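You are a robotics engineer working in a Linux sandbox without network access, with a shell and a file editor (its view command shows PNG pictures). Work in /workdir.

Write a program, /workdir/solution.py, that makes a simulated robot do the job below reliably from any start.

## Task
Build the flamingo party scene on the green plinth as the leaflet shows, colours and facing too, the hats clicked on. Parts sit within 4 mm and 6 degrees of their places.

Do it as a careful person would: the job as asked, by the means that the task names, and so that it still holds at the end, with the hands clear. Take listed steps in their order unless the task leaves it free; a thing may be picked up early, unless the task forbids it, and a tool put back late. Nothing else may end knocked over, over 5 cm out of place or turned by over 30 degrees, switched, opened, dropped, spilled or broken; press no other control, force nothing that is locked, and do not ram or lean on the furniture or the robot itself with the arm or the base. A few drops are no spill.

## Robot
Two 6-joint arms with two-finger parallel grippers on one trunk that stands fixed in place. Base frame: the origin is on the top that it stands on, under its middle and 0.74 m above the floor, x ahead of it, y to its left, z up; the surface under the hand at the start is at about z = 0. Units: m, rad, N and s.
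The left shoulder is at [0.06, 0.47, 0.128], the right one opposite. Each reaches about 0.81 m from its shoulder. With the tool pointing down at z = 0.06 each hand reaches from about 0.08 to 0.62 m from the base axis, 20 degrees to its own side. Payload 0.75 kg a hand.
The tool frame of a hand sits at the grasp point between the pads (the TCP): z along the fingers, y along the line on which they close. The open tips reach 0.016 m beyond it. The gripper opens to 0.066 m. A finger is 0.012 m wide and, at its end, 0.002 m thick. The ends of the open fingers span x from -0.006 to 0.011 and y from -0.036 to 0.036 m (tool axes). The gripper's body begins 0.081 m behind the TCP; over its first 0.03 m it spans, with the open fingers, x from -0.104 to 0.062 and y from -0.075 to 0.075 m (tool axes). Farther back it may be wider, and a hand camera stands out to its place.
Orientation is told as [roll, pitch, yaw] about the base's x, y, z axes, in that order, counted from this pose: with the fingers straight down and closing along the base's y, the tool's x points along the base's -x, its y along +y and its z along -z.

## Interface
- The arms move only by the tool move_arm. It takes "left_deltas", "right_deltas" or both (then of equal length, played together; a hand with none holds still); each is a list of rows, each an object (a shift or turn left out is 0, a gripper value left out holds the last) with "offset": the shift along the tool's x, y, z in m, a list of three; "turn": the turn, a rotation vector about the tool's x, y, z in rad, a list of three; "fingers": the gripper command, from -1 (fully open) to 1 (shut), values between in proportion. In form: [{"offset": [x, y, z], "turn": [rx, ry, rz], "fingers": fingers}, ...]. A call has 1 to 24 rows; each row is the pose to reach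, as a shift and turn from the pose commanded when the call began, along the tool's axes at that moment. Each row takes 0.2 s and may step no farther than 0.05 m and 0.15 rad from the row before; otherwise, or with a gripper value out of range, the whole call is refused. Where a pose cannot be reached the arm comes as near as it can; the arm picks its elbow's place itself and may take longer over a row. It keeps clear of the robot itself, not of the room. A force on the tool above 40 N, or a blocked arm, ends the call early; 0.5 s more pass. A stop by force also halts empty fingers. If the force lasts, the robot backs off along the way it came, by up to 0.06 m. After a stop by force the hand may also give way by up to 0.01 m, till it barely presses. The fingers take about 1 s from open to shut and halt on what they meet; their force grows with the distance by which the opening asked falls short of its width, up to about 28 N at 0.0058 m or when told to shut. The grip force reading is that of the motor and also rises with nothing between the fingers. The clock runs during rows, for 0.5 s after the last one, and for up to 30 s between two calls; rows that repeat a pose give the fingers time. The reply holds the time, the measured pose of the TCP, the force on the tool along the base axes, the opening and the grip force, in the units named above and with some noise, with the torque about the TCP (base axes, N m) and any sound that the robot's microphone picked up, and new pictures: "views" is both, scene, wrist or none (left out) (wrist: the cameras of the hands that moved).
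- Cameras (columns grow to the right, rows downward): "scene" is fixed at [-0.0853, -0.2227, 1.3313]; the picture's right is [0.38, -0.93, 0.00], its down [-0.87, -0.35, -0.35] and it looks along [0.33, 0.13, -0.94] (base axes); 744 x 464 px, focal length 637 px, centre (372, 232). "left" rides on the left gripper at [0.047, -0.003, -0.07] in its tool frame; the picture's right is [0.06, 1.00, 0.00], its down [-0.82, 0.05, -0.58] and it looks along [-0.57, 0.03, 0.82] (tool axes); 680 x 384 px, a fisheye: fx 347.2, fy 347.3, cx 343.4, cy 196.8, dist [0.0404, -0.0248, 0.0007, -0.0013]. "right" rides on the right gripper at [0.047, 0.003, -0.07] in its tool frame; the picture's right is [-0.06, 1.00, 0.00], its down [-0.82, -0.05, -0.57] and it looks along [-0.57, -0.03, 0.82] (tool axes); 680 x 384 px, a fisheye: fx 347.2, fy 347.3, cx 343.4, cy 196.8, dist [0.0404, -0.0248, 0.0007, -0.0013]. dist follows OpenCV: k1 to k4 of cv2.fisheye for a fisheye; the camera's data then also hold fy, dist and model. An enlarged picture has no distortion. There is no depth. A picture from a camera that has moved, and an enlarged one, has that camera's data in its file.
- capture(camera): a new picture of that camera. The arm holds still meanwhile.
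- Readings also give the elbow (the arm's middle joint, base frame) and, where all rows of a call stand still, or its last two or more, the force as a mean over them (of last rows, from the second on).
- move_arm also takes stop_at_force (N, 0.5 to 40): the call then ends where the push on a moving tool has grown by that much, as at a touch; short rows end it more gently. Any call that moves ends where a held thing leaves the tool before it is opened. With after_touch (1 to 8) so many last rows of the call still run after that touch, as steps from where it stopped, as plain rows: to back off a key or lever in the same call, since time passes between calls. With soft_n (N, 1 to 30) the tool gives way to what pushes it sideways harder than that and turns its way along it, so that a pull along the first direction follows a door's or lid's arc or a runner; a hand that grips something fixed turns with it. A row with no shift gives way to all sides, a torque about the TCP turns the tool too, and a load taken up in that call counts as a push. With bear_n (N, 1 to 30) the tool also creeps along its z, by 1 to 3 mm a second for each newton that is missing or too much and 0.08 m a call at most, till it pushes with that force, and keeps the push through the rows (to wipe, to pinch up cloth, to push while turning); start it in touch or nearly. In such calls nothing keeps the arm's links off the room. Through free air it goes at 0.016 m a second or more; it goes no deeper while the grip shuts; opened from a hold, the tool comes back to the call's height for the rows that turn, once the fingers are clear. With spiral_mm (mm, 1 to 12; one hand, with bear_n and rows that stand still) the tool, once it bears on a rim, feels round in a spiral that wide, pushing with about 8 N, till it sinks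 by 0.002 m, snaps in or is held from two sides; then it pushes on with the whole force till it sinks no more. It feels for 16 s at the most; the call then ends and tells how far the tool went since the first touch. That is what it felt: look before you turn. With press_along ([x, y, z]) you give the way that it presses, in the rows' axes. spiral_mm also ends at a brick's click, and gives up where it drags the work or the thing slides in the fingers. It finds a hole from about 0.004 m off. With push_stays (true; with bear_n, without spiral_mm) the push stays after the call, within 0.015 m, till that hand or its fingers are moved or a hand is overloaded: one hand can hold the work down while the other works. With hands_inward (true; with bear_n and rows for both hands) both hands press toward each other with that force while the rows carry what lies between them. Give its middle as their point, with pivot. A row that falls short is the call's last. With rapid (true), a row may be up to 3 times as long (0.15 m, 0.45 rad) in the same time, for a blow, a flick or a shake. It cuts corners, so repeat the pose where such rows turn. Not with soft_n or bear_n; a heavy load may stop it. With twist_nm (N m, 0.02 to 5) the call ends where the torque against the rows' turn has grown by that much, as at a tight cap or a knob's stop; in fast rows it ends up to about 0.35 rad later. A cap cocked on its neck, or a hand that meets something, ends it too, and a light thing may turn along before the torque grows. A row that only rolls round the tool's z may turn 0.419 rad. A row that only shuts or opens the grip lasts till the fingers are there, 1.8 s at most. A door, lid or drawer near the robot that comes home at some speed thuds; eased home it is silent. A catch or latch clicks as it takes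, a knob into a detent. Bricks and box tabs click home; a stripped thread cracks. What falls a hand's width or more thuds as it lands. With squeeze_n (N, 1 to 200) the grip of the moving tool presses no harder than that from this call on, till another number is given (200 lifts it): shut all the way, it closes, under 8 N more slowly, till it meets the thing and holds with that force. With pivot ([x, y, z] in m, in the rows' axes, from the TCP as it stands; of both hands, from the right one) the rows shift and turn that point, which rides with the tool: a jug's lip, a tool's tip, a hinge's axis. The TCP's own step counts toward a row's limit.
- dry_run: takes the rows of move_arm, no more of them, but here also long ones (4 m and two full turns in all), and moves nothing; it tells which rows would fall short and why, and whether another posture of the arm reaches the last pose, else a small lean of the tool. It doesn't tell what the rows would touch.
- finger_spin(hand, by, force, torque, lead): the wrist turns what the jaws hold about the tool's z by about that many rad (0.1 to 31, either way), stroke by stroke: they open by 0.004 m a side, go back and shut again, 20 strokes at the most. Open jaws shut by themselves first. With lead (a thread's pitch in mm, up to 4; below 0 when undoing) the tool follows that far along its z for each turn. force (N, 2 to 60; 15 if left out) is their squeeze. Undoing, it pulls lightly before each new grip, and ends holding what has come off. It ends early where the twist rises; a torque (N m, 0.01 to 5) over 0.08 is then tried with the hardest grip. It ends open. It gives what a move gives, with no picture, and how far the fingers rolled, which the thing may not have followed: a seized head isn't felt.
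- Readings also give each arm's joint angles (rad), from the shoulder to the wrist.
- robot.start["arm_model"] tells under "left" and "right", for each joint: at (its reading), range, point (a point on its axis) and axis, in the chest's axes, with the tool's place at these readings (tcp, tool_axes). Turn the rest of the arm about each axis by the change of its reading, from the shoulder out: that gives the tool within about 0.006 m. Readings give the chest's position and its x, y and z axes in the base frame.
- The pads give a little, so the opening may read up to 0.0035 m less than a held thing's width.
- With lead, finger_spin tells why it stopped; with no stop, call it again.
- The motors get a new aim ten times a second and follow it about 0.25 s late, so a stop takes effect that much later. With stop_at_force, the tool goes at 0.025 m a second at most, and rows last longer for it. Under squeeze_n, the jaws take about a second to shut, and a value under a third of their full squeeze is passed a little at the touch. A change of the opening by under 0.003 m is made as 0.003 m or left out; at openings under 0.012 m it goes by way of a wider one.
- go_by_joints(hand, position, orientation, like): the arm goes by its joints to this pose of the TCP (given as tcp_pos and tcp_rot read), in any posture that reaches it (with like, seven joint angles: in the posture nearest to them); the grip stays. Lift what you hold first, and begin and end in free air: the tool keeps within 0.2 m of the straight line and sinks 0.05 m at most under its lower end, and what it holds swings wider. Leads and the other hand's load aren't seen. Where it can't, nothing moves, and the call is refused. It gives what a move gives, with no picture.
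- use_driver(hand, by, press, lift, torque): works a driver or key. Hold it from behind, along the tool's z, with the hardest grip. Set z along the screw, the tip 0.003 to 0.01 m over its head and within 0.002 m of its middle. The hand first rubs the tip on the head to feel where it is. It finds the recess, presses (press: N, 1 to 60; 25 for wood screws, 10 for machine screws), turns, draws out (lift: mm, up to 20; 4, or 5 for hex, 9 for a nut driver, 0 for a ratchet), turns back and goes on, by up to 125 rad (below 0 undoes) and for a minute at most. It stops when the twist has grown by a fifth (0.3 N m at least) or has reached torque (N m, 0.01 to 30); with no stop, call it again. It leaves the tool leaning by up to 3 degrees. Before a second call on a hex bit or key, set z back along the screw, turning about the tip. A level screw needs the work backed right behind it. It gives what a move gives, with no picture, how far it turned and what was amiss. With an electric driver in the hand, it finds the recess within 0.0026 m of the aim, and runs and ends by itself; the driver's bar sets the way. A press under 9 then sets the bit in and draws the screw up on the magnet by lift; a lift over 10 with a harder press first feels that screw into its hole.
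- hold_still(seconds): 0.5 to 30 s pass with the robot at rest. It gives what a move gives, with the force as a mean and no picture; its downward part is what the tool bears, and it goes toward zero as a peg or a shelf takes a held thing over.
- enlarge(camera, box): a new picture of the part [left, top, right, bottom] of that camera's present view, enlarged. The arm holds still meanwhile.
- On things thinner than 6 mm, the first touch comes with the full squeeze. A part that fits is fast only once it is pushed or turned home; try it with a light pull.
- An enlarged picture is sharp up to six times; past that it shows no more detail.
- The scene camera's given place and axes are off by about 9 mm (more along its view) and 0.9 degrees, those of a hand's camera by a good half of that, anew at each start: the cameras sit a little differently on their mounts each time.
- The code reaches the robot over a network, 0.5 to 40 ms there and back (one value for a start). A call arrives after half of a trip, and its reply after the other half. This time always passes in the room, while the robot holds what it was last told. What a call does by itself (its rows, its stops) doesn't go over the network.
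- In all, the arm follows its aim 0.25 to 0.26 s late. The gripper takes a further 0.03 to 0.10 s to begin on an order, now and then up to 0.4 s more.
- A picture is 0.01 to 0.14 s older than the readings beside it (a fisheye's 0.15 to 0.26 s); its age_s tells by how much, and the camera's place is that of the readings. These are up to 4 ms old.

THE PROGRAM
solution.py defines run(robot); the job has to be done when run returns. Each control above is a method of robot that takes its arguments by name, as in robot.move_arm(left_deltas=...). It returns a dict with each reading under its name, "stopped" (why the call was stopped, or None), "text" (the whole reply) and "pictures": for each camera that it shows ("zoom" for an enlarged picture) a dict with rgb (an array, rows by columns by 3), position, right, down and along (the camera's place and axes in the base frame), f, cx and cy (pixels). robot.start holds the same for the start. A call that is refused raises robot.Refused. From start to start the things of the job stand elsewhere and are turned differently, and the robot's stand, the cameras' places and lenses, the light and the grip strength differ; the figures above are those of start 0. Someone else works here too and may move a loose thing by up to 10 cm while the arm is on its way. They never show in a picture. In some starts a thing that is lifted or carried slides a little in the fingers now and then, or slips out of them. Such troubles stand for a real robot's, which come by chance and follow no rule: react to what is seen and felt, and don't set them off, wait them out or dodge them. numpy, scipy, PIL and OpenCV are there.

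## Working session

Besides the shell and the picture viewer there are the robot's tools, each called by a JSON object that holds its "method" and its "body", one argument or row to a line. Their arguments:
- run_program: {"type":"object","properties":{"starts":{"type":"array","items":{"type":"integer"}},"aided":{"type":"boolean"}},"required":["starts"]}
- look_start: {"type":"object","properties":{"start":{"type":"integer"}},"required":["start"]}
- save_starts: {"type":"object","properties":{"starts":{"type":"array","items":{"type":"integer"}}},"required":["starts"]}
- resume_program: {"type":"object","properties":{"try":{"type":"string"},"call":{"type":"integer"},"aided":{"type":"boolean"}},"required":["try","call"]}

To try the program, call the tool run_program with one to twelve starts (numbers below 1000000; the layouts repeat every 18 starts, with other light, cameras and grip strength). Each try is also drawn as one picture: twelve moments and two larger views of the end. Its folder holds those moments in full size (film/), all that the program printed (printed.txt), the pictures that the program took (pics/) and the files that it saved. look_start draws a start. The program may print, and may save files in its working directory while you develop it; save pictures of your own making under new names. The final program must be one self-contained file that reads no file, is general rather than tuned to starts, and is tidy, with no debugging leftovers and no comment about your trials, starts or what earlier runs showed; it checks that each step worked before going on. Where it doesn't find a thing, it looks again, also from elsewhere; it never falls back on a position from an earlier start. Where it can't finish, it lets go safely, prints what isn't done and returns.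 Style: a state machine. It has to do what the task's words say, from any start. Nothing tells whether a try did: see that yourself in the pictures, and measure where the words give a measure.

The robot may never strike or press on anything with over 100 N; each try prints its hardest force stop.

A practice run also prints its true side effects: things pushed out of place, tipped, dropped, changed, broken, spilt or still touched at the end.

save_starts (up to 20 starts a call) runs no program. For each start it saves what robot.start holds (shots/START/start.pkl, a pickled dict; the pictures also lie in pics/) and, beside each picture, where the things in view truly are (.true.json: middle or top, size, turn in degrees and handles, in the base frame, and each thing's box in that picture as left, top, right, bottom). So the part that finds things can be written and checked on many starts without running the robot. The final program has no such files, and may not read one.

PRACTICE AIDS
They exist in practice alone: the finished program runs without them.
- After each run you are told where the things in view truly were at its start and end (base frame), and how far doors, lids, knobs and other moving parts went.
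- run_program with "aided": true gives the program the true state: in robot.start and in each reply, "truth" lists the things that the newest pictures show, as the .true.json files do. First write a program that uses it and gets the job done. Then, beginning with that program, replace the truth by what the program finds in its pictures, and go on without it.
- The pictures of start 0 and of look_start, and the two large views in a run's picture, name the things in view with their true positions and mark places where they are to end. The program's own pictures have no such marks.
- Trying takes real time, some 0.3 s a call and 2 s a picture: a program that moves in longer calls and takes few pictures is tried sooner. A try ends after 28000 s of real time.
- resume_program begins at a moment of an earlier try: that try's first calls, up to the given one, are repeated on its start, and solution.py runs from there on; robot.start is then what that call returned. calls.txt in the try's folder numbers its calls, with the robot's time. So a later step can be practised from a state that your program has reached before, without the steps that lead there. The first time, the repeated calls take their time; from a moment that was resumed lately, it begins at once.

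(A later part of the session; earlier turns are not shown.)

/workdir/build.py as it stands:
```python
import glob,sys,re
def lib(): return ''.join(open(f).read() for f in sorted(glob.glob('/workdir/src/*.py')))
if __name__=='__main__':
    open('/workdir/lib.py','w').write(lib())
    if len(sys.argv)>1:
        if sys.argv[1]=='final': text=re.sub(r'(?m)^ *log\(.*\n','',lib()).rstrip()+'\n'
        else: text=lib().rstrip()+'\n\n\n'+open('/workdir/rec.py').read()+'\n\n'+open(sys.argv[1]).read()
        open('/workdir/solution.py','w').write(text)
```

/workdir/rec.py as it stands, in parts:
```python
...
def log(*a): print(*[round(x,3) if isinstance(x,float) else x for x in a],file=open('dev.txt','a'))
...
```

```bash
cd /workdir && cat src/a_geometry.py src/b_kinematics.py src/c_camera.py
```

```text
"""Builds the flamingo party scene on the green plinth, in the order of the leaflet.

Both hands first look round, which calibrates them on the plinth and finds the parts. For each part,
one hand then takes it and holds it over its seat, while the other hand's camera measures both.
The states (see Job at the end of the file):

    survey -> choose -> locate -> plan -> approach -> grasp -> carry -> measure -> insert
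    insert -> (click | lean) -> release -> choose -> ... -> inspect -> finish

A part that is lost leads to search, one that lies awkwardly to put_down, and any Setback to recover.
"""

import copy
import functools
import itertools
import re
from dataclasses import dataclass

import cv2
import numpy as np
from scipy import ndimage
from scipy.linalg import block_diag
from scipy.optimize import least_squares
from scipy.sparse.csgraph import dijkstra
from scipy.spatial.transform import Rotation

MM = 1e-3
DEG = np.pi / 180
X, Y, Z = np.eye(3)
inv = np.linalg.inv
norm = np.linalg.norm
RANDOM = np.random.default_rng(0)


class Setback(Exception):
    """A step did not work out. The message says why, the weight how much patience that costs."""

    def __init__(self, message, weight=1.0):
        super().__init__(message)
        self.weight = weight


# ---------------------------------------------------------------- geometry
# A pose is a 4x4 matrix. Most helpers also take stacks of poses or points.

def pose(position=(0, 0, 0), axes=np.eye(3)):
    position, axes = np.asarray(position, float), np.asarray(axes, float)
    T = np.zeros(np.broadcast_shapes(position.shape[:-1], axes.shape[:-2]) + (4, 4))
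    T[..., :3, :3], T[..., :3, 3], T[..., 3, 3] = axes, position, 1
    return T


def turn(axis, angle):
    """The pose turned by angle about axis 0, 1 or 2."""
    T = pose(np.zeros(np.shape(angle) + (3,)))
    i, j = (axis + 1) % 3, (axis + 2) % 3
    T[..., i, i] = T[..., j, j] = np.cos(angle)
    T[..., j, i], T[..., i, j] = np.sin(angle), -np.sin(angle)
    return T


def from_twist(twist):
    """The pose given by a shift and a rotation vector."""
    return pose(twist[..., :3], Rotation.from_rotvec(twist[..., 3:]).as_matrix())


def to_twist(T):
    return np.concatenate([T[..., :3, 3], Rotation.from_matrix(T[..., :3, :3]).as_rotvec()], -1)


def apply(T, points):
    return np.atleast_2d(points) @ np.swapaxes(T[..., :3, :3], -1, -2) + T[..., None, :3, 3]


def shifted(T, shift):
    return pose(shift) @ T


def unit(v):
    return v / (norm(v, axis=-1, keepdims=True) + 1e-12)


def frame(z, x_hint=X):
    """Axes with the given z, and with x as near to the hint as can be."""
    z = unit(np.asarray(z, float))
    y = unit(np.cross(z, np.asarray(x_hint) + [1e-7, 2e-7, 3e-7]))
    return np.stack([np.cross(y, z), y, z], -1)


def heading(azimuth, elevation=0.0):
    azimuth, elevation = np.broadcast_arrays(azimuth, elevation)
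    return np.stack([np.cos(elevation) * np.cos(azimuth),
                     np.cos(elevation) * np.sin(azimuth), np.sin(elevation)], -1)


def off_line(points, a, b):
    """How far the points are from the straight stretch between a and b."""
    along = np.sum((points - a) * (b - a), -1, keepdims=True) / np.sum((b - a) ** 2, -1, keepdims=True)
    return norm(points - a - along.clip(0, 1) * (b - a), axis=-1)


def combinations(*choices):
    """Every combination of the choices, as one flat array for each of them."""
    return [a.ravel() for a in np.meshgrid(*choices, indexing="ij")]


# An obstacle is a rounded box, kept as one row: centre, axes, half sizes, radius.

def box(T, half, radius=0.0):
    return np.r_[T[:3, 3], T[:3, :3].ravel(), half, radius][None]


def capsule(a, b, radius):
    a, b = np.asarray(a, float), np.asarray(b, float)
    return box(pose((a + b) / 2, frame(b - a + 1e-6 * Z)), (0, 0, norm(b - a) / 2), radius)


def moved(T, boxes):
    axes = T[:3, :3] @ boxes[:, 3:12].reshape(-1, 3, 3)
    return np.c_[apply(T, boxes[:, :3]), axes.reshape(-1, 9), boxes[:, 12:]]


def near(boxes, points, margin):
    """The obstacles that may come within the margin of the points."""
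    extent = (np.abs(boxes[:, 3:12].reshape(-1, 3, 3)) @ boxes[:, 12:15, None])[..., 0] + boxes[:, 15:] + margin
    return boxes[((boxes[:, :3] + extent > points.min(0)) & (boxes[:, :3] - extent < points.max(0))).all(1)]


def gaps(boxes, centres, radii=0.0, horizon=0.03):
    """Free distance around each ball, up to the horizon; below 0 inside an obstacle."""
    flat = centres.reshape(-1, 3).astype("f4")
    radii = np.broadcast_to(radii, centres.shape[:-1]).ravel().astype("f4")
    free = np.full(len(flat), horizon, "f4")
    reach = radii + horizon
    for row in near(boxes, flat, reach.max()).astype("f4") if len(flat) else ():
        local = np.abs(row[3:12].reshape(3, 3).T @ (flat - row[:3]).T) - row[12:15, None]
        depth = local.max(0)
        close = np.flatnonzero(depth < reach + row[15])
        if len(close):
            distance = norm(np.maximum(local[:, close], 0), axis=0) + np.minimum(depth[close], 0)
            free[close] = np.minimum(free[close], distance - row[15] - radii[close])
    return free.reshape(centres.shape[:-1])


def hidden(boxes, eyes, points):
    """Whether an obstacle stands between each eye and its point."""
    eyes, points = np.broadcast_arrays(eyes, points)
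    start, end = eyes.reshape(-1, 3), points.reshape(-1, 3)
    blocked = np.zeros(len(start), bool)
    if len(start):
        boxes = near(boxes, np.r_[start, end], 0.0)
        axes, outer = boxes[:, 3:12].reshape(-1, 3, 3), (boxes[:, 12:15] + boxes[:, 15:])[:, None]
        a, d = (start - boxes[:, None, :3]) @ axes, (end - start) @ axes + 1e-12
        middle, spread = -a / d, outer / np.abs(d)
        enter, leave = (middle - spread).max(2).clip(0), (middle + spread).min(2).clip(None, 1)
        b, r = np.nonzero(enter < leave)
        t = np.linspace(enter[b, r], leave[b, r], 7)[1:-1, :, None]
        outside = norm(np.maximum(np.abs(a[b, r] + t * d[b, r]) - boxes[b, 12:15], 0), axis=-1)
        blocked[r[outside.min(0) <= boxes[b, 15]]] = True
    return blocked.reshape(points.shape[:-1])


# -------------------------------------------------------------- kinematics
# Joints: waist, shoulder, elbow, forearm roll, wrist pitch, wrist roll.

SHOULDERS = {"left": np.array([0.06, 0.47, 0.128]), "right": np.array([0.06, -0.47, 0.128])}
UPPER_ARM, UPPER_BEND = np.hypot(0.3, 0.05955), np.arctan2(0.05955, 0.3)
FOREARM, HAND = 0.3, 0.1997
JOINTS_LOW = np.array([-2.9, -1.7, 0.45, -2.95, 0.25, -2.95])
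JOINTS_HIGH = np.array([2.9, 1.16, 3.0, 2.95, 2.13, 2.95])
STIFFNESS = np.array([180, 220, 370, 59, 90, 10])      # N m per rad that a joint is off its aim
SHOULDER = np.eye(6)[1]
FINGERS_DOWN = np.diag([-1.0, 1.0, -1.0])
OPEN = 0.066


def forward(side, q):
    """Elbow point, wrist point and tool pose for the joint angles."""
    q = np.moveaxis(np.asarray(q), -1, 0)
    waist = pose(SHOULDERS[side]) @ turn(2, q[0])
    elbow = waist @ turn(1, q[1] + UPPER_BEND) @ pose(UPPER_ARM * Z)
    wrist = elbow @ turn(1, q[2] - UPPER_BEND) @ pose(FOREARM * Z)
    tool = wrist @ turn(2, q[3]) @ turn(1, q[4]) @ turn(2, q[5]) @ pose(HAND * Z)
    return elbow[..., :3, 3], wrist[..., :3, 3], tool


def inverse(side, T):
    """Joint angles for the tool pose; out of reach, the elbow comes out beyond its limits."""
    w = T[..., :3, 3] - HAND * T[..., :3, 2] - SHOULDERS[side]
    waist = np.arctan2(w[..., 1], w[..., 0])
    cosine = (np.sum(w * w, -1) - UPPER_ARM ** 2 - FOREARM ** 2) / (2 * UPPER_ARM * FOREARM)
    bend = np.arccos(np.clip(cosine, -1, 1))
    lean = (np.arctan2(np.hypot(w[..., 0], w[..., 1]), w[..., 2])
            - np.arctan2(FOREARM * np.sin(bend), UPPER_ARM + FOREARM * np.cos(bend)))
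    M = turn(1, -lean - bend) @ turn(2, -waist) @ T
    return np.stack([waist, lean - UPPER_BEND, bend + UPPER_BEND,
                     np.arctan2(M[..., 1, 2], M[..., 0, 2]), np.arccos(np.clip(M[..., 2, 2], -1, 1)),
                     np.arctan2(M[..., 2, 1], -M[..., 2, 0])], -1)


def joint_room(q):
    """How far the nearest joint limit is."""
    return np.minimum(q - JOINTS_LOW, JOINTS_HIGH - q).min(-1)


def friction_lag(side, q, way):
    """How far a joint's aim lies beyond it after a move forward (way 1) or back (-1); 0 gives the middle."""
    _, wrist, tool = forward(side, q)
    reach = norm((0.6 * wrist + 0.4 * tool[..., :3, 3] - SHOULDERS[side])[..., :2], axis=-1)
    forth = (np.array([3.0, 6.0, 1.2, 4.5, 3.0, 4.5]) - np.multiply.outer(reach, 21 * SHOULDER)) / 1000
    back = -(np.array([3.0, 1.3, 13.5, 3.2, 4.2, 4.2]) + np.multiply.outer(reach, 86 * SHOULDER)) / 1000
    return (forth + back) / 2 + way * (forth - back) / 2


def rates(function, q):
    """How the function's values change with each joint."""
    values = function(q + 1e-6 * np.eye(7, 6, -1))
    return (values[1:] - values[0]).T / 1e-6


def read_joints(reply, side):
    """The joint angles, sharpened by the TCP's position, which is read more finely."""
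    q = np.delete(reply[side + "_joint angles"], 2) * ([-1, 1, 1, -1, 1, -1] if side == "left" else 1)
    miss = reply[side + "_tcp_pos"] - forward(side, q)[2][:3, 3]
    return q + np.linalg.pinv(rates(lambda angles: forward(side, angles)[2][:, :3, 3], q), 0.02) @ miss


# One finger, slice by slice: distance behind the TCP, its two edges along x, thickness (mm).
FINGER = np.array([[-16, -2.5, 8.5, 2], [0, -12, 12, 8], [22, -26, 17, 16], [33, -34, 25, 20],
                   [46, -34, 25, 25], [78, -34, 24, 25]]) * MM
# The rest of the hand as boxes in the tool frame: centre, half sizes, rounding (mm).
HAND_BODY = np.array([[-7, 0, -92, 29, 76, 14, 0], [47, 0, -81, 8, 8, 8, 8],
                      [-84, 0, -117, 24, 20, 16, 8], [-35, 0, -125, 30, 20, 15, 0],
                      [0, 0, -170, 0, 0, 40, 42]]) * MM
FINGER_BALLS = 66       # so many of the hand's balls, the first ones, are the fingers


def finger_slice(behind):
    return [np.interp(behind, FINGER[:, 0], FINGER[:, k]) for k in (1, 2, 3)]


@functools.cache
def hand_balls(opening):
    """Balls (x, y, z, radius) in the tool frame that stand for the hand, with more to spare farther back."""
    balls = []
    for behind in np.array([-15, -12, -8, -3, 3, 10, 18, 27, 38, 52, 68]) * MM:
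        low, high, thickness = finger_slice(behind)
        r = thickness / 2 + 0.025 * (behind + 0.015)
        for x, sign in itertools.product(np.linspace(low + thickness / 2, high - thickness / 2, 3), (-1, 1)):
            balls.append((x, sign * (opening / 2 + r), -behind, r))
    body = [(x, y, -91, 21) for x in (-22, 10) for y in np.linspace(-62, 62, 7)]
    body += [(47, 0, -81, 23)] + [(x, y, z, 23) for x, z in ((-98, -110), (-72, -126), (-76, -112)) for y in (-14, 14)]
    body += [(-45, 0, -120, 32), (0, 0, -135, 46), (0, 0, -170, 48), (0, 0, -205, 48)]
    return np.r_[balls, np.array(body) * MM]


def finger_boxes(opening):
    """The fingers as obstacles, in the tool frame."""
    boxes, ends = [], np.array([-16, -8, 0, 10, 22, 46, 78]) * MM
    for (a, b), sign in itertools.product(zip(ends, ends[1:]), (-1, 1)):
        low, high, thickness = finger_slice(0.3 * a + 0.7 * b)
        centre = ((low + high) / 2, sign * (opening + thickness) / 2, -(a + b) / 2)
        boxes.append(box(pose(centre), ((high - low) / 2, thickness / 2, (b - a) / 2)))
    return np.vstack(boxes)


def hand_boxes(opening):
    return np.vstack([finger_boxes(opening)] + [box(pose(row[:3]), row[3:6], row[6]) for row in HAND_BODY])


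# ----------------------------------------------------------------- cameras

def camera_pose(picture):
    u, _, v = np.linalg.svd(np.c_[picture["right"], picture["down"], picture["along"]])
    return pose(picture["position"], u @ v)


def to_pixels(lens, points):
    """Pixels of points given in the camera's own frame."""
    if "dist" not in lens:
        return lens["f"] * points[..., :2] / np.maximum(points[..., 2:], 1e-3) + [lens["cx"], lens["cy"]]
    r = norm(points[..., :2], axis=-1) + 1e-12
    angle = np.arctan2(r, points[..., 2])
    bent = angle * np.polyval([*lens["dist"][::-1], 1], np.minimum(angle, 1.3) ** 2)
    return (bent / r)[..., None] * points[..., :2] * [lens["f"], lens["fy"]] + [lens["cx"], lens["cy"]]


def to_rays(lens, pixels):
    """Directions in the camera's own frame that the pixels look along."""
    d = (np.asarray(pixels, float) - [lens["cx"], lens["cy"]]) / [lens["f"], lens.get("fy", lens["f"])]
    if "dist" in lens:
        angle = bent = norm(d, axis=-1) + 1e-12
        for _ in range(5):
            angle = bent / np.polyval([*lens["dist"][::-1], 1], angle ** 2)
        d = d * (np.tan(angle) / bent)[..., None]
    return unit(np.concatenate([d, np.ones(d.shape[:-1] + (1,))], -1))


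# Each paint's ranges of hue (degrees), saturation and brightness; a second set is for the paint in glare.
PAINTS = {"yellow": [(39, 68, 0.48, 1, 55, 999), (49, 66, 0.3, 1, 205, 999)],
          "teal": [(150, 191, 0.36, 1, 35, 999)],
          "purple": [(248, 305, 0.27, 1, 40, 999)],
          "pink": [(312, 365, 0.3, 1, 55, 999)],
          "orange": [(5, 35, 0.5, 1, 55, 999), (8, 26, 0.4, 1, 150, 999)],
          "blue": [(193, 242, 0.4, 1, 45, 999)],
          "green": [(76, 138, 0.2, 1, 45, 999)],
          "wood": [(18, 48, 0.22, 0.5, 65, 999)],
          "stick": [(18, 68, 0.22, 0.53, 50, 999), (30, 62, 0.13, 0.5, 215, 999)],
          "pale": [(5, 365, 0, 0.3, 75, 999)],
          "white": [(5, 365, 0, 0.24, 105, 999)],
          "dark": [(5, 365, 0, 0.3, 0, 100)]}


def paint_table():
    """For each colour a number with one bit for each of the paints that it may be."""
    colours = np.stack(combinations(*[np.arange(1.5, 256, 4)] * 3), -1).astype("f4")
    hsv = cv2.cvtColor(colours[:, None], cv2.COLOR_RGB2HSV)
    hsv[hsv[..., 0] < 5, 0] += 360
    bits = np.zeros(len(hsv), "u2")
    for i, ranges in enumerate(map(np.array, PAINTS.values())):
        bits[((hsv >= ranges[:, ::2]) & (hsv <= ranges[:, 1::2])).all(2).any(1)] |= 1 << i
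    return bits.reshape(64, 64, 64)


PAINT_TABLE = paint_table()


def paints_of(rgb):
    return PAINT_TABLE[tuple(np.moveaxis(rgb.astype("u1") // 4, -1, 0))]


def bit(paint):
    return 1 << list(PAINTS).index(paint)


def is_paint(rgb, paint):
    return paints_of(rgb) & bit(paint) > 0


def white_balance(pictures):
    """Gains for red, green and blue that turn the bright, nearly grey things in the pictures grey."""
    rgb = np.reshape([picture[::4, ::4] for picture in pictures], (-1, 3)).astype("f4")
    brightest = rgb.max(1)
    rgb = rgb[(brightest > np.percentile(brightest, 70)) & (rgb.min(1) > 0.74 * brightest) & (brightest < 254)]
    return np.array([205, 204, 200]) / np.median(rgb, 0) if len(rgb) > 500 else np.ones(3)


class View:
    """A picture from a hand's camera. Its pose follows that arm's latest calibration."""

    def __init__(self, arm, picture):
        self.arm, self.lens = arm, picture
        self.size = np.array(np.shape(picture["rgb"])[1::-1])
        self.reading = inverse(arm.side, camera_pose(picture) @ inv(arm.given_mount))
        self.robot_boxes, self.other_tool = arm.other.boxes(), arm.other.tool
        if arm.opening < OPEN - 3 * MM:
            self.robot_boxes = np.r_[self.robot_boxes, moved(arm.tool, finger_boxes(arm.opening))]
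        self.play = 1 * MM      # how far things may lie from where this view shows them
        self.place()
        self.develop()

    def place(self):
        self.T = self.arm.tool_at(self.reading + self.arm.offsets) @ self.arm.mount

    def develop(self):
        self.rgb = np.clip(self.lens["rgb"] * self.arm.gains.astype("f4"), 0, 255).astype("u1")
        self.paints = paints_of(cv2.blur(self.rgb, (3, 3)) if self.lens["f"] > 600 else self.rgb)

    def carried(self, tool):
        """This view, moved along with the other hand to that tool pose."""
        view = copy.copy(self)
        view.T = tool @ inv(self.other_tool) @ self.T
        return view

    @property
    def eye(self):
        return self.T[:3, 3]

    def project(self, points, T=None):
        T = self.T if T is None else T
        return to_pixels(self.lens, (points - T[:3, 3]) @ T[:3, :3])

    def rays(self, pixels):
        return to_rays(self.lens, pixels) @ self.T[:3, :3].T

    def at_height(self, pixels, z):
        rays = self.rays(pixels)
        return self.eye + rays * (z - self.eye[2]) / np.minimum(rays[..., 2:], -1e-3)

    def pixel_size(self, points):
        return norm(points - self.eye, axis=-1) / self.lens["f"]

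    def inside(self, pixels, border=2):
        return ((pixels > border) & (pixels < self.size - 1 - border)).all(-1)

    def covers(self, points, T=None):
        """Whether the points are in the picture and not behind the hand's own open fingers."""
        T = self.T if T is None else T
        return self.inside(self.project(points, T)) & self.arm.in_sight((points - T[:3, 3]) @ T[:3, :3])

    def sees(self, points, obstacles):
        return self.covers(points) & ~hidden(np.r_[obstacles, self.robot_boxes], self.eye, points)

    def lookup(self, points, image):
        """The image's values where the points show."""
        pixels = np.round(self.project(points)).astype(int).clip(0, self.size - 1)
        return image[pixels[..., 1], pixels[..., 0]]

    def sample(self, pixels):
        flat = pixels.reshape(-1, 2).astype("f4")
        rows = np.pad(flat, ((0, -len(flat) % 256 or 256), (0, 0))).reshape(-1, 256, 2)
        values = cv2.remap(self.rgb, rows, None, cv2.INTER_LINEAR, borderMode=cv2.BORDER_REPLICATE)
        return values.reshape(-1, 3)[:len(flat)].reshape(pixels.shape[:-1] + (3,)).astype("f4")
```

```bash
cd /workdir && cat src/h_scene.py src/j_landing.py
```

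```text
# ---------------------------------------------------------------- the scene

MAT_TOP, RACK_TOP, CLUTTER_TOP = 6 * MM, 22 * MM, 75 * MM


def votes(views, points, *paints):
    """How many views cover each point, and how many of them show each of the paints there."""
    counts = np.zeros((1 + len(paints),) + points.shape[:-1], "u1")
    for view in views:
        shown = view.covers(points) & (norm(points - view.eye, axis=-1) < 0.5)
        bits = view.lookup(points, view.paints)
        counts += np.array([shown] + [shown & (bits & paint > 0) for paint in paints])
    return counts


def blocks(mask, cell, corner, top, least_area, trim=1):
    """Boxes that stand on the table under the mask's large patches."""
    mask = cv2.morphologyEx(mask.astype("u1"), cv2.MORPH_CLOSE, np.ones((3, 3)))
    mask = cv2.morphologyEx(mask, cv2.MORPH_OPEN, np.ones((11, 11)))
    found = [np.zeros((0, 16))]
    for contour in cv2.findContours(mask, cv2.RETR_EXTERNAL, cv2.CHAIN_APPROX_NONE)[0]:
        if cv2.contourArea(contour) * cell ** 2 > least_area:
            points = contour[:, 0, ::-1] * cell + corner
            angle = cv2.minAreaRect(points.astype("f4"))[2] * DEG
            low, high = np.percentile(points @ turn(2, angle)[:2, :2], (trim, 100 - trim), axis=0)
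            T = turn(2, angle) @ pose(np.r_[(low + high) / 2, top / 2])
            found.append(box(T, np.r_[high - low + cell, top] / 2))
    return np.vstack(found)


def find_leaflet(views, plinth):
    """The leaning plane behind the plinth in which the views agree on the leaflet's green drawings."""
    across, up = combinations(np.arange(-0.3, 0.3, 0.008), np.arange(0.03, 0.36, 0.008))
    sheet = np.c_[0 * up, across, up]
    views = [view for view in views if view.T[:3, 2] @ plinth[:3, 0] > 0.1]

    def plane(foot, lean):
        return plinth @ pose((foot, 0, -PLINTH_TOP)) @ turn(1, lean)

    def agreement(place):
        seen, green = votes(views, apply(plane(*place), sheet), bit("green")).astype(float)
        return np.sum(green * (green - 1)) / (np.sum(green * (seen - 1)) + 100)

    best = max(itertools.product(np.arange(0.14, 0.32, 0.02), np.arange(0.1, 0.6, 0.15)), key=agreement)
    for step in (0.01, 0.005):
        best = max((np.add(best, (i * step, j * step * 8)) for i in (-1, 0, 1) for j in (-1, 0, 1)), key=agreement)
    seen, green = votes(views, apply(plane(*best), sheet), bit("green"))
    drawn = across[(green > 1) & (green > 0.5 * seen)]
    left, right = (drawn.max() + 0.05, drawn.min() - 0.05) if len(drawn) > 50 else (0.3, -0.3)
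    return box(plane(*best) @ pose((0.05, (left + right) / 2, 0.2)), (0.052, (left - right) / 2, 0.22))


class Scene:
    """What is known about the table: the plinth, the furniture and the parts."""

    def __init__(self, plinth, views):
        self.plinth, self.parts = plinth, kit()
        cell, corner = 2.5 * MM, np.array([0.08, -0.5])
        x, y = np.meshgrid(np.arange(0.08, 0.6, cell), np.arange(-0.5, 0.5, cell), indexing="ij")
        self.leaflet = find_leaflet(views, plinth)
        table = np.dstack([x, y, 0 * x])
        in_front = (table - self.leaflet[0, :3]) @ self.leaflet[0, 3:12:3] < -0.055
        seen, dark, white = votes(views, table + MAT_TOP * Z, bit("dark"), bit("white"))
        self.mat = blocks((seen > 0) & (white < 0.5 * seen) & (dark > white) & in_front, cell, corner, MAT_TOP, 0.04)
        seen, wood, ground = votes(views, table + RACK_TOP * Z, bit("wood"), bit("dark") | bit("green"))
        self.racks = blocks((wood > 0.3 * seen) & (ground < 0.15 * seen) & (wood > 1), cell, corner, RACK_TOP, 0.008, 9)
        seen, cloth = votes(views, table + 0.04 * Z, bit("yellow") | bit("blue") | bit("teal"))
        clutter = blocks(cloth > 0.4 * seen, cell, corner, CLUTTER_TOP, 0.004)
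        clutter[:, 12:14] += 0.006
        room = [box(pose((1.72, 0, 0)), (1, 2, 2)), capsule(0 * Z, 1.3 * Z, 0.055)]
        room += [box(pose((0, y, 0)), (2, 1, 2)) for y in (-1.63, 1.63)]
        room += [box(pose(foot * [1, 1, 0]), (0.1, 0.1, 0.03)) for foot in SHOULDERS.values()]
        self.surroundings = np.vstack([self.leaflet, clutter, *room])

    @property
    def floors(self):
        slab = box(self.plinth @ pose(-PLINTH_TOP / 2 * Z), (*PLINTH_HALF, PLINTH_TOP / 2))
        return np.vstack([box(pose(-0.1 * Z), (2, 2, 0.1)), self.mat, self.racks, slab])

    @property
    def furniture(self):
        return np.r_[self.floors, self.surroundings]

    def find_studs(self, views):
        """The small wooden studs that stand on the mat."""
        for mat in self.mat:
            x, y = np.meshgrid(*(np.arange(0.02 - half, half - 0.02, 1.5 * MM) for half in mat[12:14]), indexing="ij")
            points = apply(pose(mat[:3], mat[3:12].reshape(3, 3)), np.dstack([x, y, 0 * x + 7 * MM]))
            seen, wood = votes(views, points, bit("wood"))
            clear = gaps(np.r_[self.floors[2:], self.things()], points) > 8 * MM
            labels, count = ndimage.label((wood > 0.4 * seen) & (wood > 1) & clear)
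            for stud in (points[labels == k + 1] for k in range(count)):
                if 6 < len(stud) < 30 and np.ptp(stud, axis=0).max() < 9 * MM:
                    ends = stud.mean(0) + np.outer((-4, 3), MM * Z)
                    self.surroundings = np.r_[self.surroundings, capsule(*ends, 2 * MM)]

    def things(self, *without):
        """The parts that are known to be somewhere, as obstacles."""
        return np.vstack([np.zeros((0, 16))] + [moved(part.T, part.shape.boxes) for part in self.parts
                                                if part.T is not None and part not in without])

    def obstacles(self, *without):
        return np.r_[self.furniture, self.things(*without)]

    def mouth(self, part):
        return (part.bearer.T if part.bearer else self.plinth) @ part.seat

    def goal(self, part):
        return self.mouth(part) @ pose(-part.shape.depth * Z)

    def in_seat(self, part, T):
        """Whether a part at the pose T is down in its seat, the right way round. A bearer may have swayed."""
        off = inv(self.goal(part)) @ T
        return bool(norm(off[:2, 3]) < (10 if part.bearer else 4) * MM and abs(off[2, 3]) < 3 * MM
                    and off[2, 2] > np.cos(9 * DEG) and (part.shape.turns != 1 or off[0, 0] > 0.9))

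    def sits_right(self, part, T):
        """The same, and that a hat has clicked on and a top-heavy part doesn't lean too far."""
        middle = apply(inv(self.goal(part)) @ T, part.shape.height / 2 * Z)[0]
        leans = part.shape.top_heavy and norm(middle[:2]) > 3.75 * MM
        return self.in_seat(part, T) and not leans and (part.clicked or part.bearer is None)

    def grounded(self, part):
        """The part's pose, lifted out of the floor where it was seen a little too low."""
        sunk = -gaps(self.floors, apply(part.T, part.shape.corners)).min()
        return shifted(part.T, sunk * Z) if 0 < sunk < 4 * MM else part.T

    def could_rest(self, shape, poses, leeway):
        """Whether a part at each pose would touch something below without lying in it."""
        balls = apply(poses, shape.balls[:, :3])
        clear = gaps(self.floors, balls, shape.balls[:, 3], 0.05)
        plugged = (poses[..., 2, 2] > 0.97) & (np.abs(poses[..., 2, 3] - 14 * MM) < 8 * MM + leeway)
        return plugged | ((clear.min(-1) > -leeway) & (clear.min(-1) < leeway + 0.012))

    def try_pose(self, part, T, views):
        """The pose near T in which the part looks most like the views, and how much it does."""
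        heart = apply(T, part.shape.heart)[0]
        others = self.obstacles(part, *(p for p in self.parts if p.T is not None and norm(p.heart - heart) < 0.012))
        views = [view for view in views if view.sees(heart + 0.008 * unit(view.eye - heart), others)]
        views = sorted(views, key=lambda view: view.pixel_size(heart))[:7]
        if len(views) < 2:
            return 0.0, T
        T = fit_outline(part, T, views, others, (7, 4, 3), (5 * MM, 0.07)).T
        fit = fit_outline(part, T, views, others, (2.5, 1.5))
        return likeness(part, fit.T, views, others) * fit.support, fit.T

    def try_poses(self, part, poses, views, leeway=4 * MM):
        """The best that comes of the likeliest few of the poses."""
        best = (0.0, None)
        scores = likeness(part, poses, views, self.floors) + 0.3 * (poses[:, 2, 2] > 0.99)
        for _ in range(4):
            if scores.max(initial=0) < max(0.55, best[0]):
                break
            first = poses[scores.argmax()]
            score, T = self.try_pose(part, first, views)
            if score > best[0] and self.could_rest(part.shape, T, leeway):
                best = score, T
            alike = [0, 2] if part.shape.turns == 1 else [2]
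            scores[(np.sum(poses[:, :3, alike] * first[:3, alike], 1) > np.cos(20 * DEG)).all(1)
                   & (norm(poses[:, :3, 3] - first[:3, 3], axis=1) < 0.012 + part.shape.height * (len(alike) == 1))] = 0
        return best

    def try_at(self, part, spot, views):
        poses = resting_poses(part.shape, spot)
        views = sorted((view for view in views if view.covers(spot)), key=lambda view: view.pixel_size(spot))[:9]
        best = self.try_poses(part, poses[self.could_rest(part.shape, poses, 7 * MM)], views)
        if part.handled and part.shape.turns == 1 and best[0] < 0.75:
            return self.try_tumbled(part, spot, views, best)
        return best

    def try_tumbled(self, part, spot, views, best):
        """A fallen flat part may lie any way, and a roundish one is easily fitted at a wrong turn."""
        trials = [best, self.try_poses(part, tumbled_poses(part, spot, views, self.floors), views, 15 * MM)]
        score, T = max(trials, key=lambda trial: trial[0])
        if 0.3 < score < 0.75:
            middle = pose(part.shape.height / 2 * Z)
            turned = T @ middle @ turn(0, np.arange(20, 360, 20) * DEG) @ inv(middle)
            trials += [self.try_pose(part, T, views) for T in turned]
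        return max(trials, key=lambda trial: trial[0])

    def try_in_racks(self, part, views):
        """The backdrop has no telling colour: it is looked for standing anywhere in a rack."""
        poses = [np.zeros((0, 4, 4))]
        for rack, k in itertools.product(self.racks, (0, 1)):
            x, y = combinations(np.arange(-rack[12 + k], rack[12 + k], 0.005), np.arange(-0.02, 0.021, 0.005))
            foot = pose((*rack[:2], RACK_TOP - part.shape.depth), rack[3:12].reshape(3, 3))
            poses.append(foot @ turn(2, k * np.pi / 2) @ pose(np.c_[x, y, 0 * x]))
        return self.try_poses(part, np.concatenate(poses), views)

    def find(self, parts, views):
        """Looks for the parts in the views. Those that aren't found are left without a pose."""
        before = {part: part.T for part in parts if part.T is not None}
        for part in parts:
            part.lose()
        for colour in sorted({part.colour for part in parts}, key=list(PAINTS).index):
            wanted = [part for part in parts if part.colour == colour]
            unlike = [part for part in self.parts if part.colour != colour]
            trials = [(*self.try_pose(part, before[part], views), part) for part in wanted if part in before]
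            trials += [(*self.try_pose(part, self.goal(part), views), part) for part in wanted
                       if part.handled and (part.bearer is None or part.bearer.seated)]
            if colour == "pale":
                trials += [(*self.try_in_racks(part, views), part) for part in wanted]
            else:
                spots = [spot for spot in find_spots(colour, views, self.furniture)
                         if gaps(self.things(*unlike), spot) > 3 * MM]
                trials += [(*self.try_at(part, spot, views), part) for part in wanted for spot in spots]
            for score, T, part in sorted(trials, key=lambda trial: -trial[0]):
                if score > 0 and part.T is None and gaps(self.things(*unlike), apply(T, part.shape.heart)) > 2 * MM:
                    if score > (0.22 if part in before and norm((T - before[part])[:3, 3]) < 6 * MM else 0.35):
                        part.T = self.tidied(part.shape, T, views)
                        log("found", str(part), float(score), 1000 * part.heart, part.T[:3, 2])
                    elif part.lost_at is None:
                        part.lost_at = apply(T, part.shape.heart)[0]

    def tidied(self, shape, T, views):
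        """Of the poses with the same outline: a lying round part's level one, or the one that faces right."""
        if shape.turns == 0:
            return pose(T[:3, 3], frame(T[:3, 2], -Z if T[2, 2] < 0.95 else X))
        backwards = (shape.kind == "bunch" and T[:3, 0] @ self.plinth[:3, 0] < 0
                     or shape.kind == "backdrop" and not shows_text(T, views))
        return T @ turn(2, np.pi * backwards)

    def move_plinth(self, plinth):
        for part in self.parts:
            if part.seated:
                part.T = plinth @ inv(self.plinth) @ part.T
        self.plinth = plinth

    def find_plinth(self, views):
        """Looks for a plinth that has been pushed aside. It is found if its rims show in two of the views."""
        before = self.plinth
        self.move_plinth(match_top(views, before))
        found = self.register(views, 0.55) > 1
        if not found:
            self.move_plinth(before)
        return found

    def register(self, views, share=0.3):
        """Follows the plinth's small shifts by its rims, and sets the views' poses by them.
        Tells in how many of the views that share of the rims was found."""
        things, cameras = self.things() + 1.5 * MM * np.eye(16)[15], {}
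        for view in views:
            rims = apply(self.plinth, RIMS)
            usable = view.sees(rims + 0.5 * MM * Z, things)
            if usable.sum() > 20:
                size = view.pixel_size(rims[usable]).mean()
                reaches = [int(np.clip(reach * MM / size, 2, 50)) for reach in (7, 3.5, 2, 1, 0.5)]
                T, _, count = fit_camera(view, inv(self.plinth) @ view.T, reaches, usable,
                                         np.repeat([3 * MM, 0.006], 3))
                if count > max(16, share * usable.sum()):
                    cameras[view] = T
        if cameras:
            drift = np.mean([to_twist(inv(self.plinth) @ view.T @ inv(T)) for view, T in cameras.items()], 0)
            self.move_plinth(self.plinth @ from_twist(drift * [1, 1, 0, 0, 0, 1]))
        for view, T in cameras.items():
            view.T, view.play = self.plinth @ T, 0.15 * MM
        return len(cameras)

    def register_on(self, bearer, views):
        """The same on a seated part: finds just how it stands, and sets the views' poses by it."""
        fit = fit_outline(bearer, bearer.T, views, self.obstacles(bearer), (6, 4, 3, 1.5, 0.7))
        log("bearer", float(fit.support), 1000 * to_twist(inv(bearer.T) @ fit.T), 1000 * fit.shifts.ravel())
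        if fit.support > 0.4:
            bearer.T = fit.T
            for view, shift in zip(views, fit.shifts):
                view.T, view.play = shifted(view.T, -shift), 0.15 * MM
        return len(views) * (fit.support > 0.4)


# ------------------------------------------------------------------ seating

NEARBY = np.dstack(np.meshgrid(*[np.arange(-35, 36) * 0.1 * MM] * 2, indexing="ij"))


class Landing:
    """Brings a held part's foot into its seat. The joints stick and slip, so the part is made to hover
    again and again till it hangs right. Then the shoulder alone lowers it, on an arc that is known."""

    def __init__(self, grip, shape):
        self.grip, self.arm, self.shape, self.mouth = grip, grip.arm, shape, None
        self.belief = (1 + np.sum(NEARBY ** 2, -1) / (0.7 * MM) ** 2) ** -3     # where the seat truly is
        self.lag = np.zeros(6)

    def aim_at(self, mouth, T):
        """Takes the mouth's turn that suits a part hanging at the pose T."""
        if self.shape.turns == 0:
            self.mouth = pose(mouth[:3, 3], frame(mouth[:3, 2], T[:3, 0]))
        else:
            self.mouth = nearest_turn(mouth, self.shape, T)
        self.arm.heard_snap = False

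    def joints(self, twist):
        return self.arm.joints_for(self.mouth @ from_twist(twist) @ self.grip.G)

    def foot(self, q=None):
        """The foot's shift and turn from the mouth."""
        return to_twist(inv(self.mouth) @ self.arm.tool_at(self.arm.q if q is None else q) @ inv(self.grip.G))

    @property
    def depth(self):
        return -self.foot()[2]

    def swung(self, q, height):
        """The joint angles with the shoulder turned till the foot is at the height."""
        for _ in range(2):
            now, then = self.foot(q + np.outer((0, 1e-3), SHOULDER))[:, 2]
            q = q + SHOULDER * 1e-3 * (height - now) / (then - now)
        return q

    def enters(self, foot):
        """For each place where the seat may be, the chance that the foot enters it."""
        play = np.maximum(self.shape.play - [abs(foot[5]) * self.shape.span, 0], 0.02 * MM)
        edges = np.tanh((NEARBY - foot[:2] + [[[play]], [[-play]]]) / (0.4 * MM))
        return np.prod(edges[0] - edges[1], -1) / 4

    def hover(self):
        """Hovers till the foot hangs over the likeliest place."""
        chances = cv2.filter2D(self.belief, -1, self.enters(np.zeros(6)), borderType=cv2.BORDER_CONSTANT)
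        wanted = np.r_[NEARBY.reshape(-1, 2)[chances.argmax()], 0, 0, 0, 0]
        for fussiness in np.linspace(0.88, 0.1, 30):
            q = self.joints(wanted - self.lag * [1, 1, 0, 0, 0, 1])
            self.arm.follow([self.swung(q, 15 * MM)] * 2, self.swung(q, 6 * MM - self.lag[2]), hold=2)
            foot = self.foot(self.swung(self.arm.q, 0))
            self.lag += 0.4 * (foot - wanted - (self.depth + 6 * MM) * np.eye(6)[2])
            log("   hover", 1000 * foot, -1000 * self.depth, float(np.sum(self.belief * self.enters(foot)) / chances.max()))
            if np.sum(self.belief * self.enters(foot)) > fussiness * chances.max():
                break
        return foot

    def touch_down(self):
        """One try; tells whether the foot went in. If not, the foot is lifted again."""
        foot, q = self.hover(), self.arm.q
        for aim, least, enough in np.array([(3.5, 1, 2.6), (7, 3.5, 3.5)]) * MM:
            self.arm.send(np.array([self.arm.aim_for(self.swung(q, -aim), SHOULDER)] * 2))
            log("  touch", 1000 * foot[[0, 1, 5]], 1000 * self.foot()[:3], self.arm.reply[self.arm.side + "_ft_force"])
            if self.depth > enough:
                return True
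            if self.depth < least:
                break
        if self.shape.chamfered and self.push(4.5 * MM, 3):
            return True
        if self.depth > -1.5 * MM:
            self.belief *= 1 - 0.85 * self.enters(foot)
        self.arm.send(np.array([self.arm.aim_for(self.swung(q, 10 * MM), -SHOULDER)] * 2))
        return False

    def push(self, depth, force=0.0):
        """Moves the foot straight down to the depth and presses there; tells whether it gets that deep."""
        q = self.joints(np.r_[self.foot()[:2], -depth, 0, 0, 0])
        torque = -force * rates(self.foot, q)[2]
        aim = self.arm.aim_for(q, np.clip((q - self.arm.q) / 0.005 + torque / 0.5, -1, 1)) + torque / STIFFNESS
        self.arm.send(np.linspace(self.arm.aim, aim, 3)[[1, 2, 2]])
        log("  push", 1000 * depth, force, 1000 * self.foot(), self.arm.reply[self.arm.side + "_ft_force"], [l for l in self.arm.reply["text"].split("\n") if not l.startswith(("left", "right", "chest", "t:"))])
        return self.depth > depth - 1.5 * MM

    def slide_home(self):
        """Lets a loose fit down to the bottom of its seat."""
        self.push(0.65 * self.shape.depth)
        return any(self.push(self.shape.depth, force) for force in (1, 4, 7)) or self.depth > self.shape.depth - 3 * MM

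    def click_home(self):
        """Presses a push fit harder and harder till it snaps. Where the fingers slide, they take it anew."""
        for _ in range(3):
            start = self.arm.q
            for force in range(3, 25, 3):
                if self.arm.heard_snap or self.depth > self.shape.depth + 2.5 * MM:
                    break
                self.push(self.depth, force)
            if self.arm.heard_snap:
                return True
            self.arm.follow(self.arm.q)
            self.arm.grip(self.grip.opening)
            self.arm.follow(start, hold=2)
            self.arm.grip(0)
        return False
```

```bash
cd /workdir && python3 build.py final && python3 lint.py && grep -c "log(" solution.py; md5sum solution.py; cp solution.py bak/solution_030_final.py; du -sh runs; df -h /workdir | tail -1
```

```text
unused globals ['run']
unused attrs []
unknown attrs ['Refused', 'cache', 'capture', 'enlarge', 'start', 'x']
long lines []
0
e6e8f6bd548b11b8bbd6e04d0f47e785  solution.py
15G	runs
/dev/vda        252G   16G   66G  20% /
```

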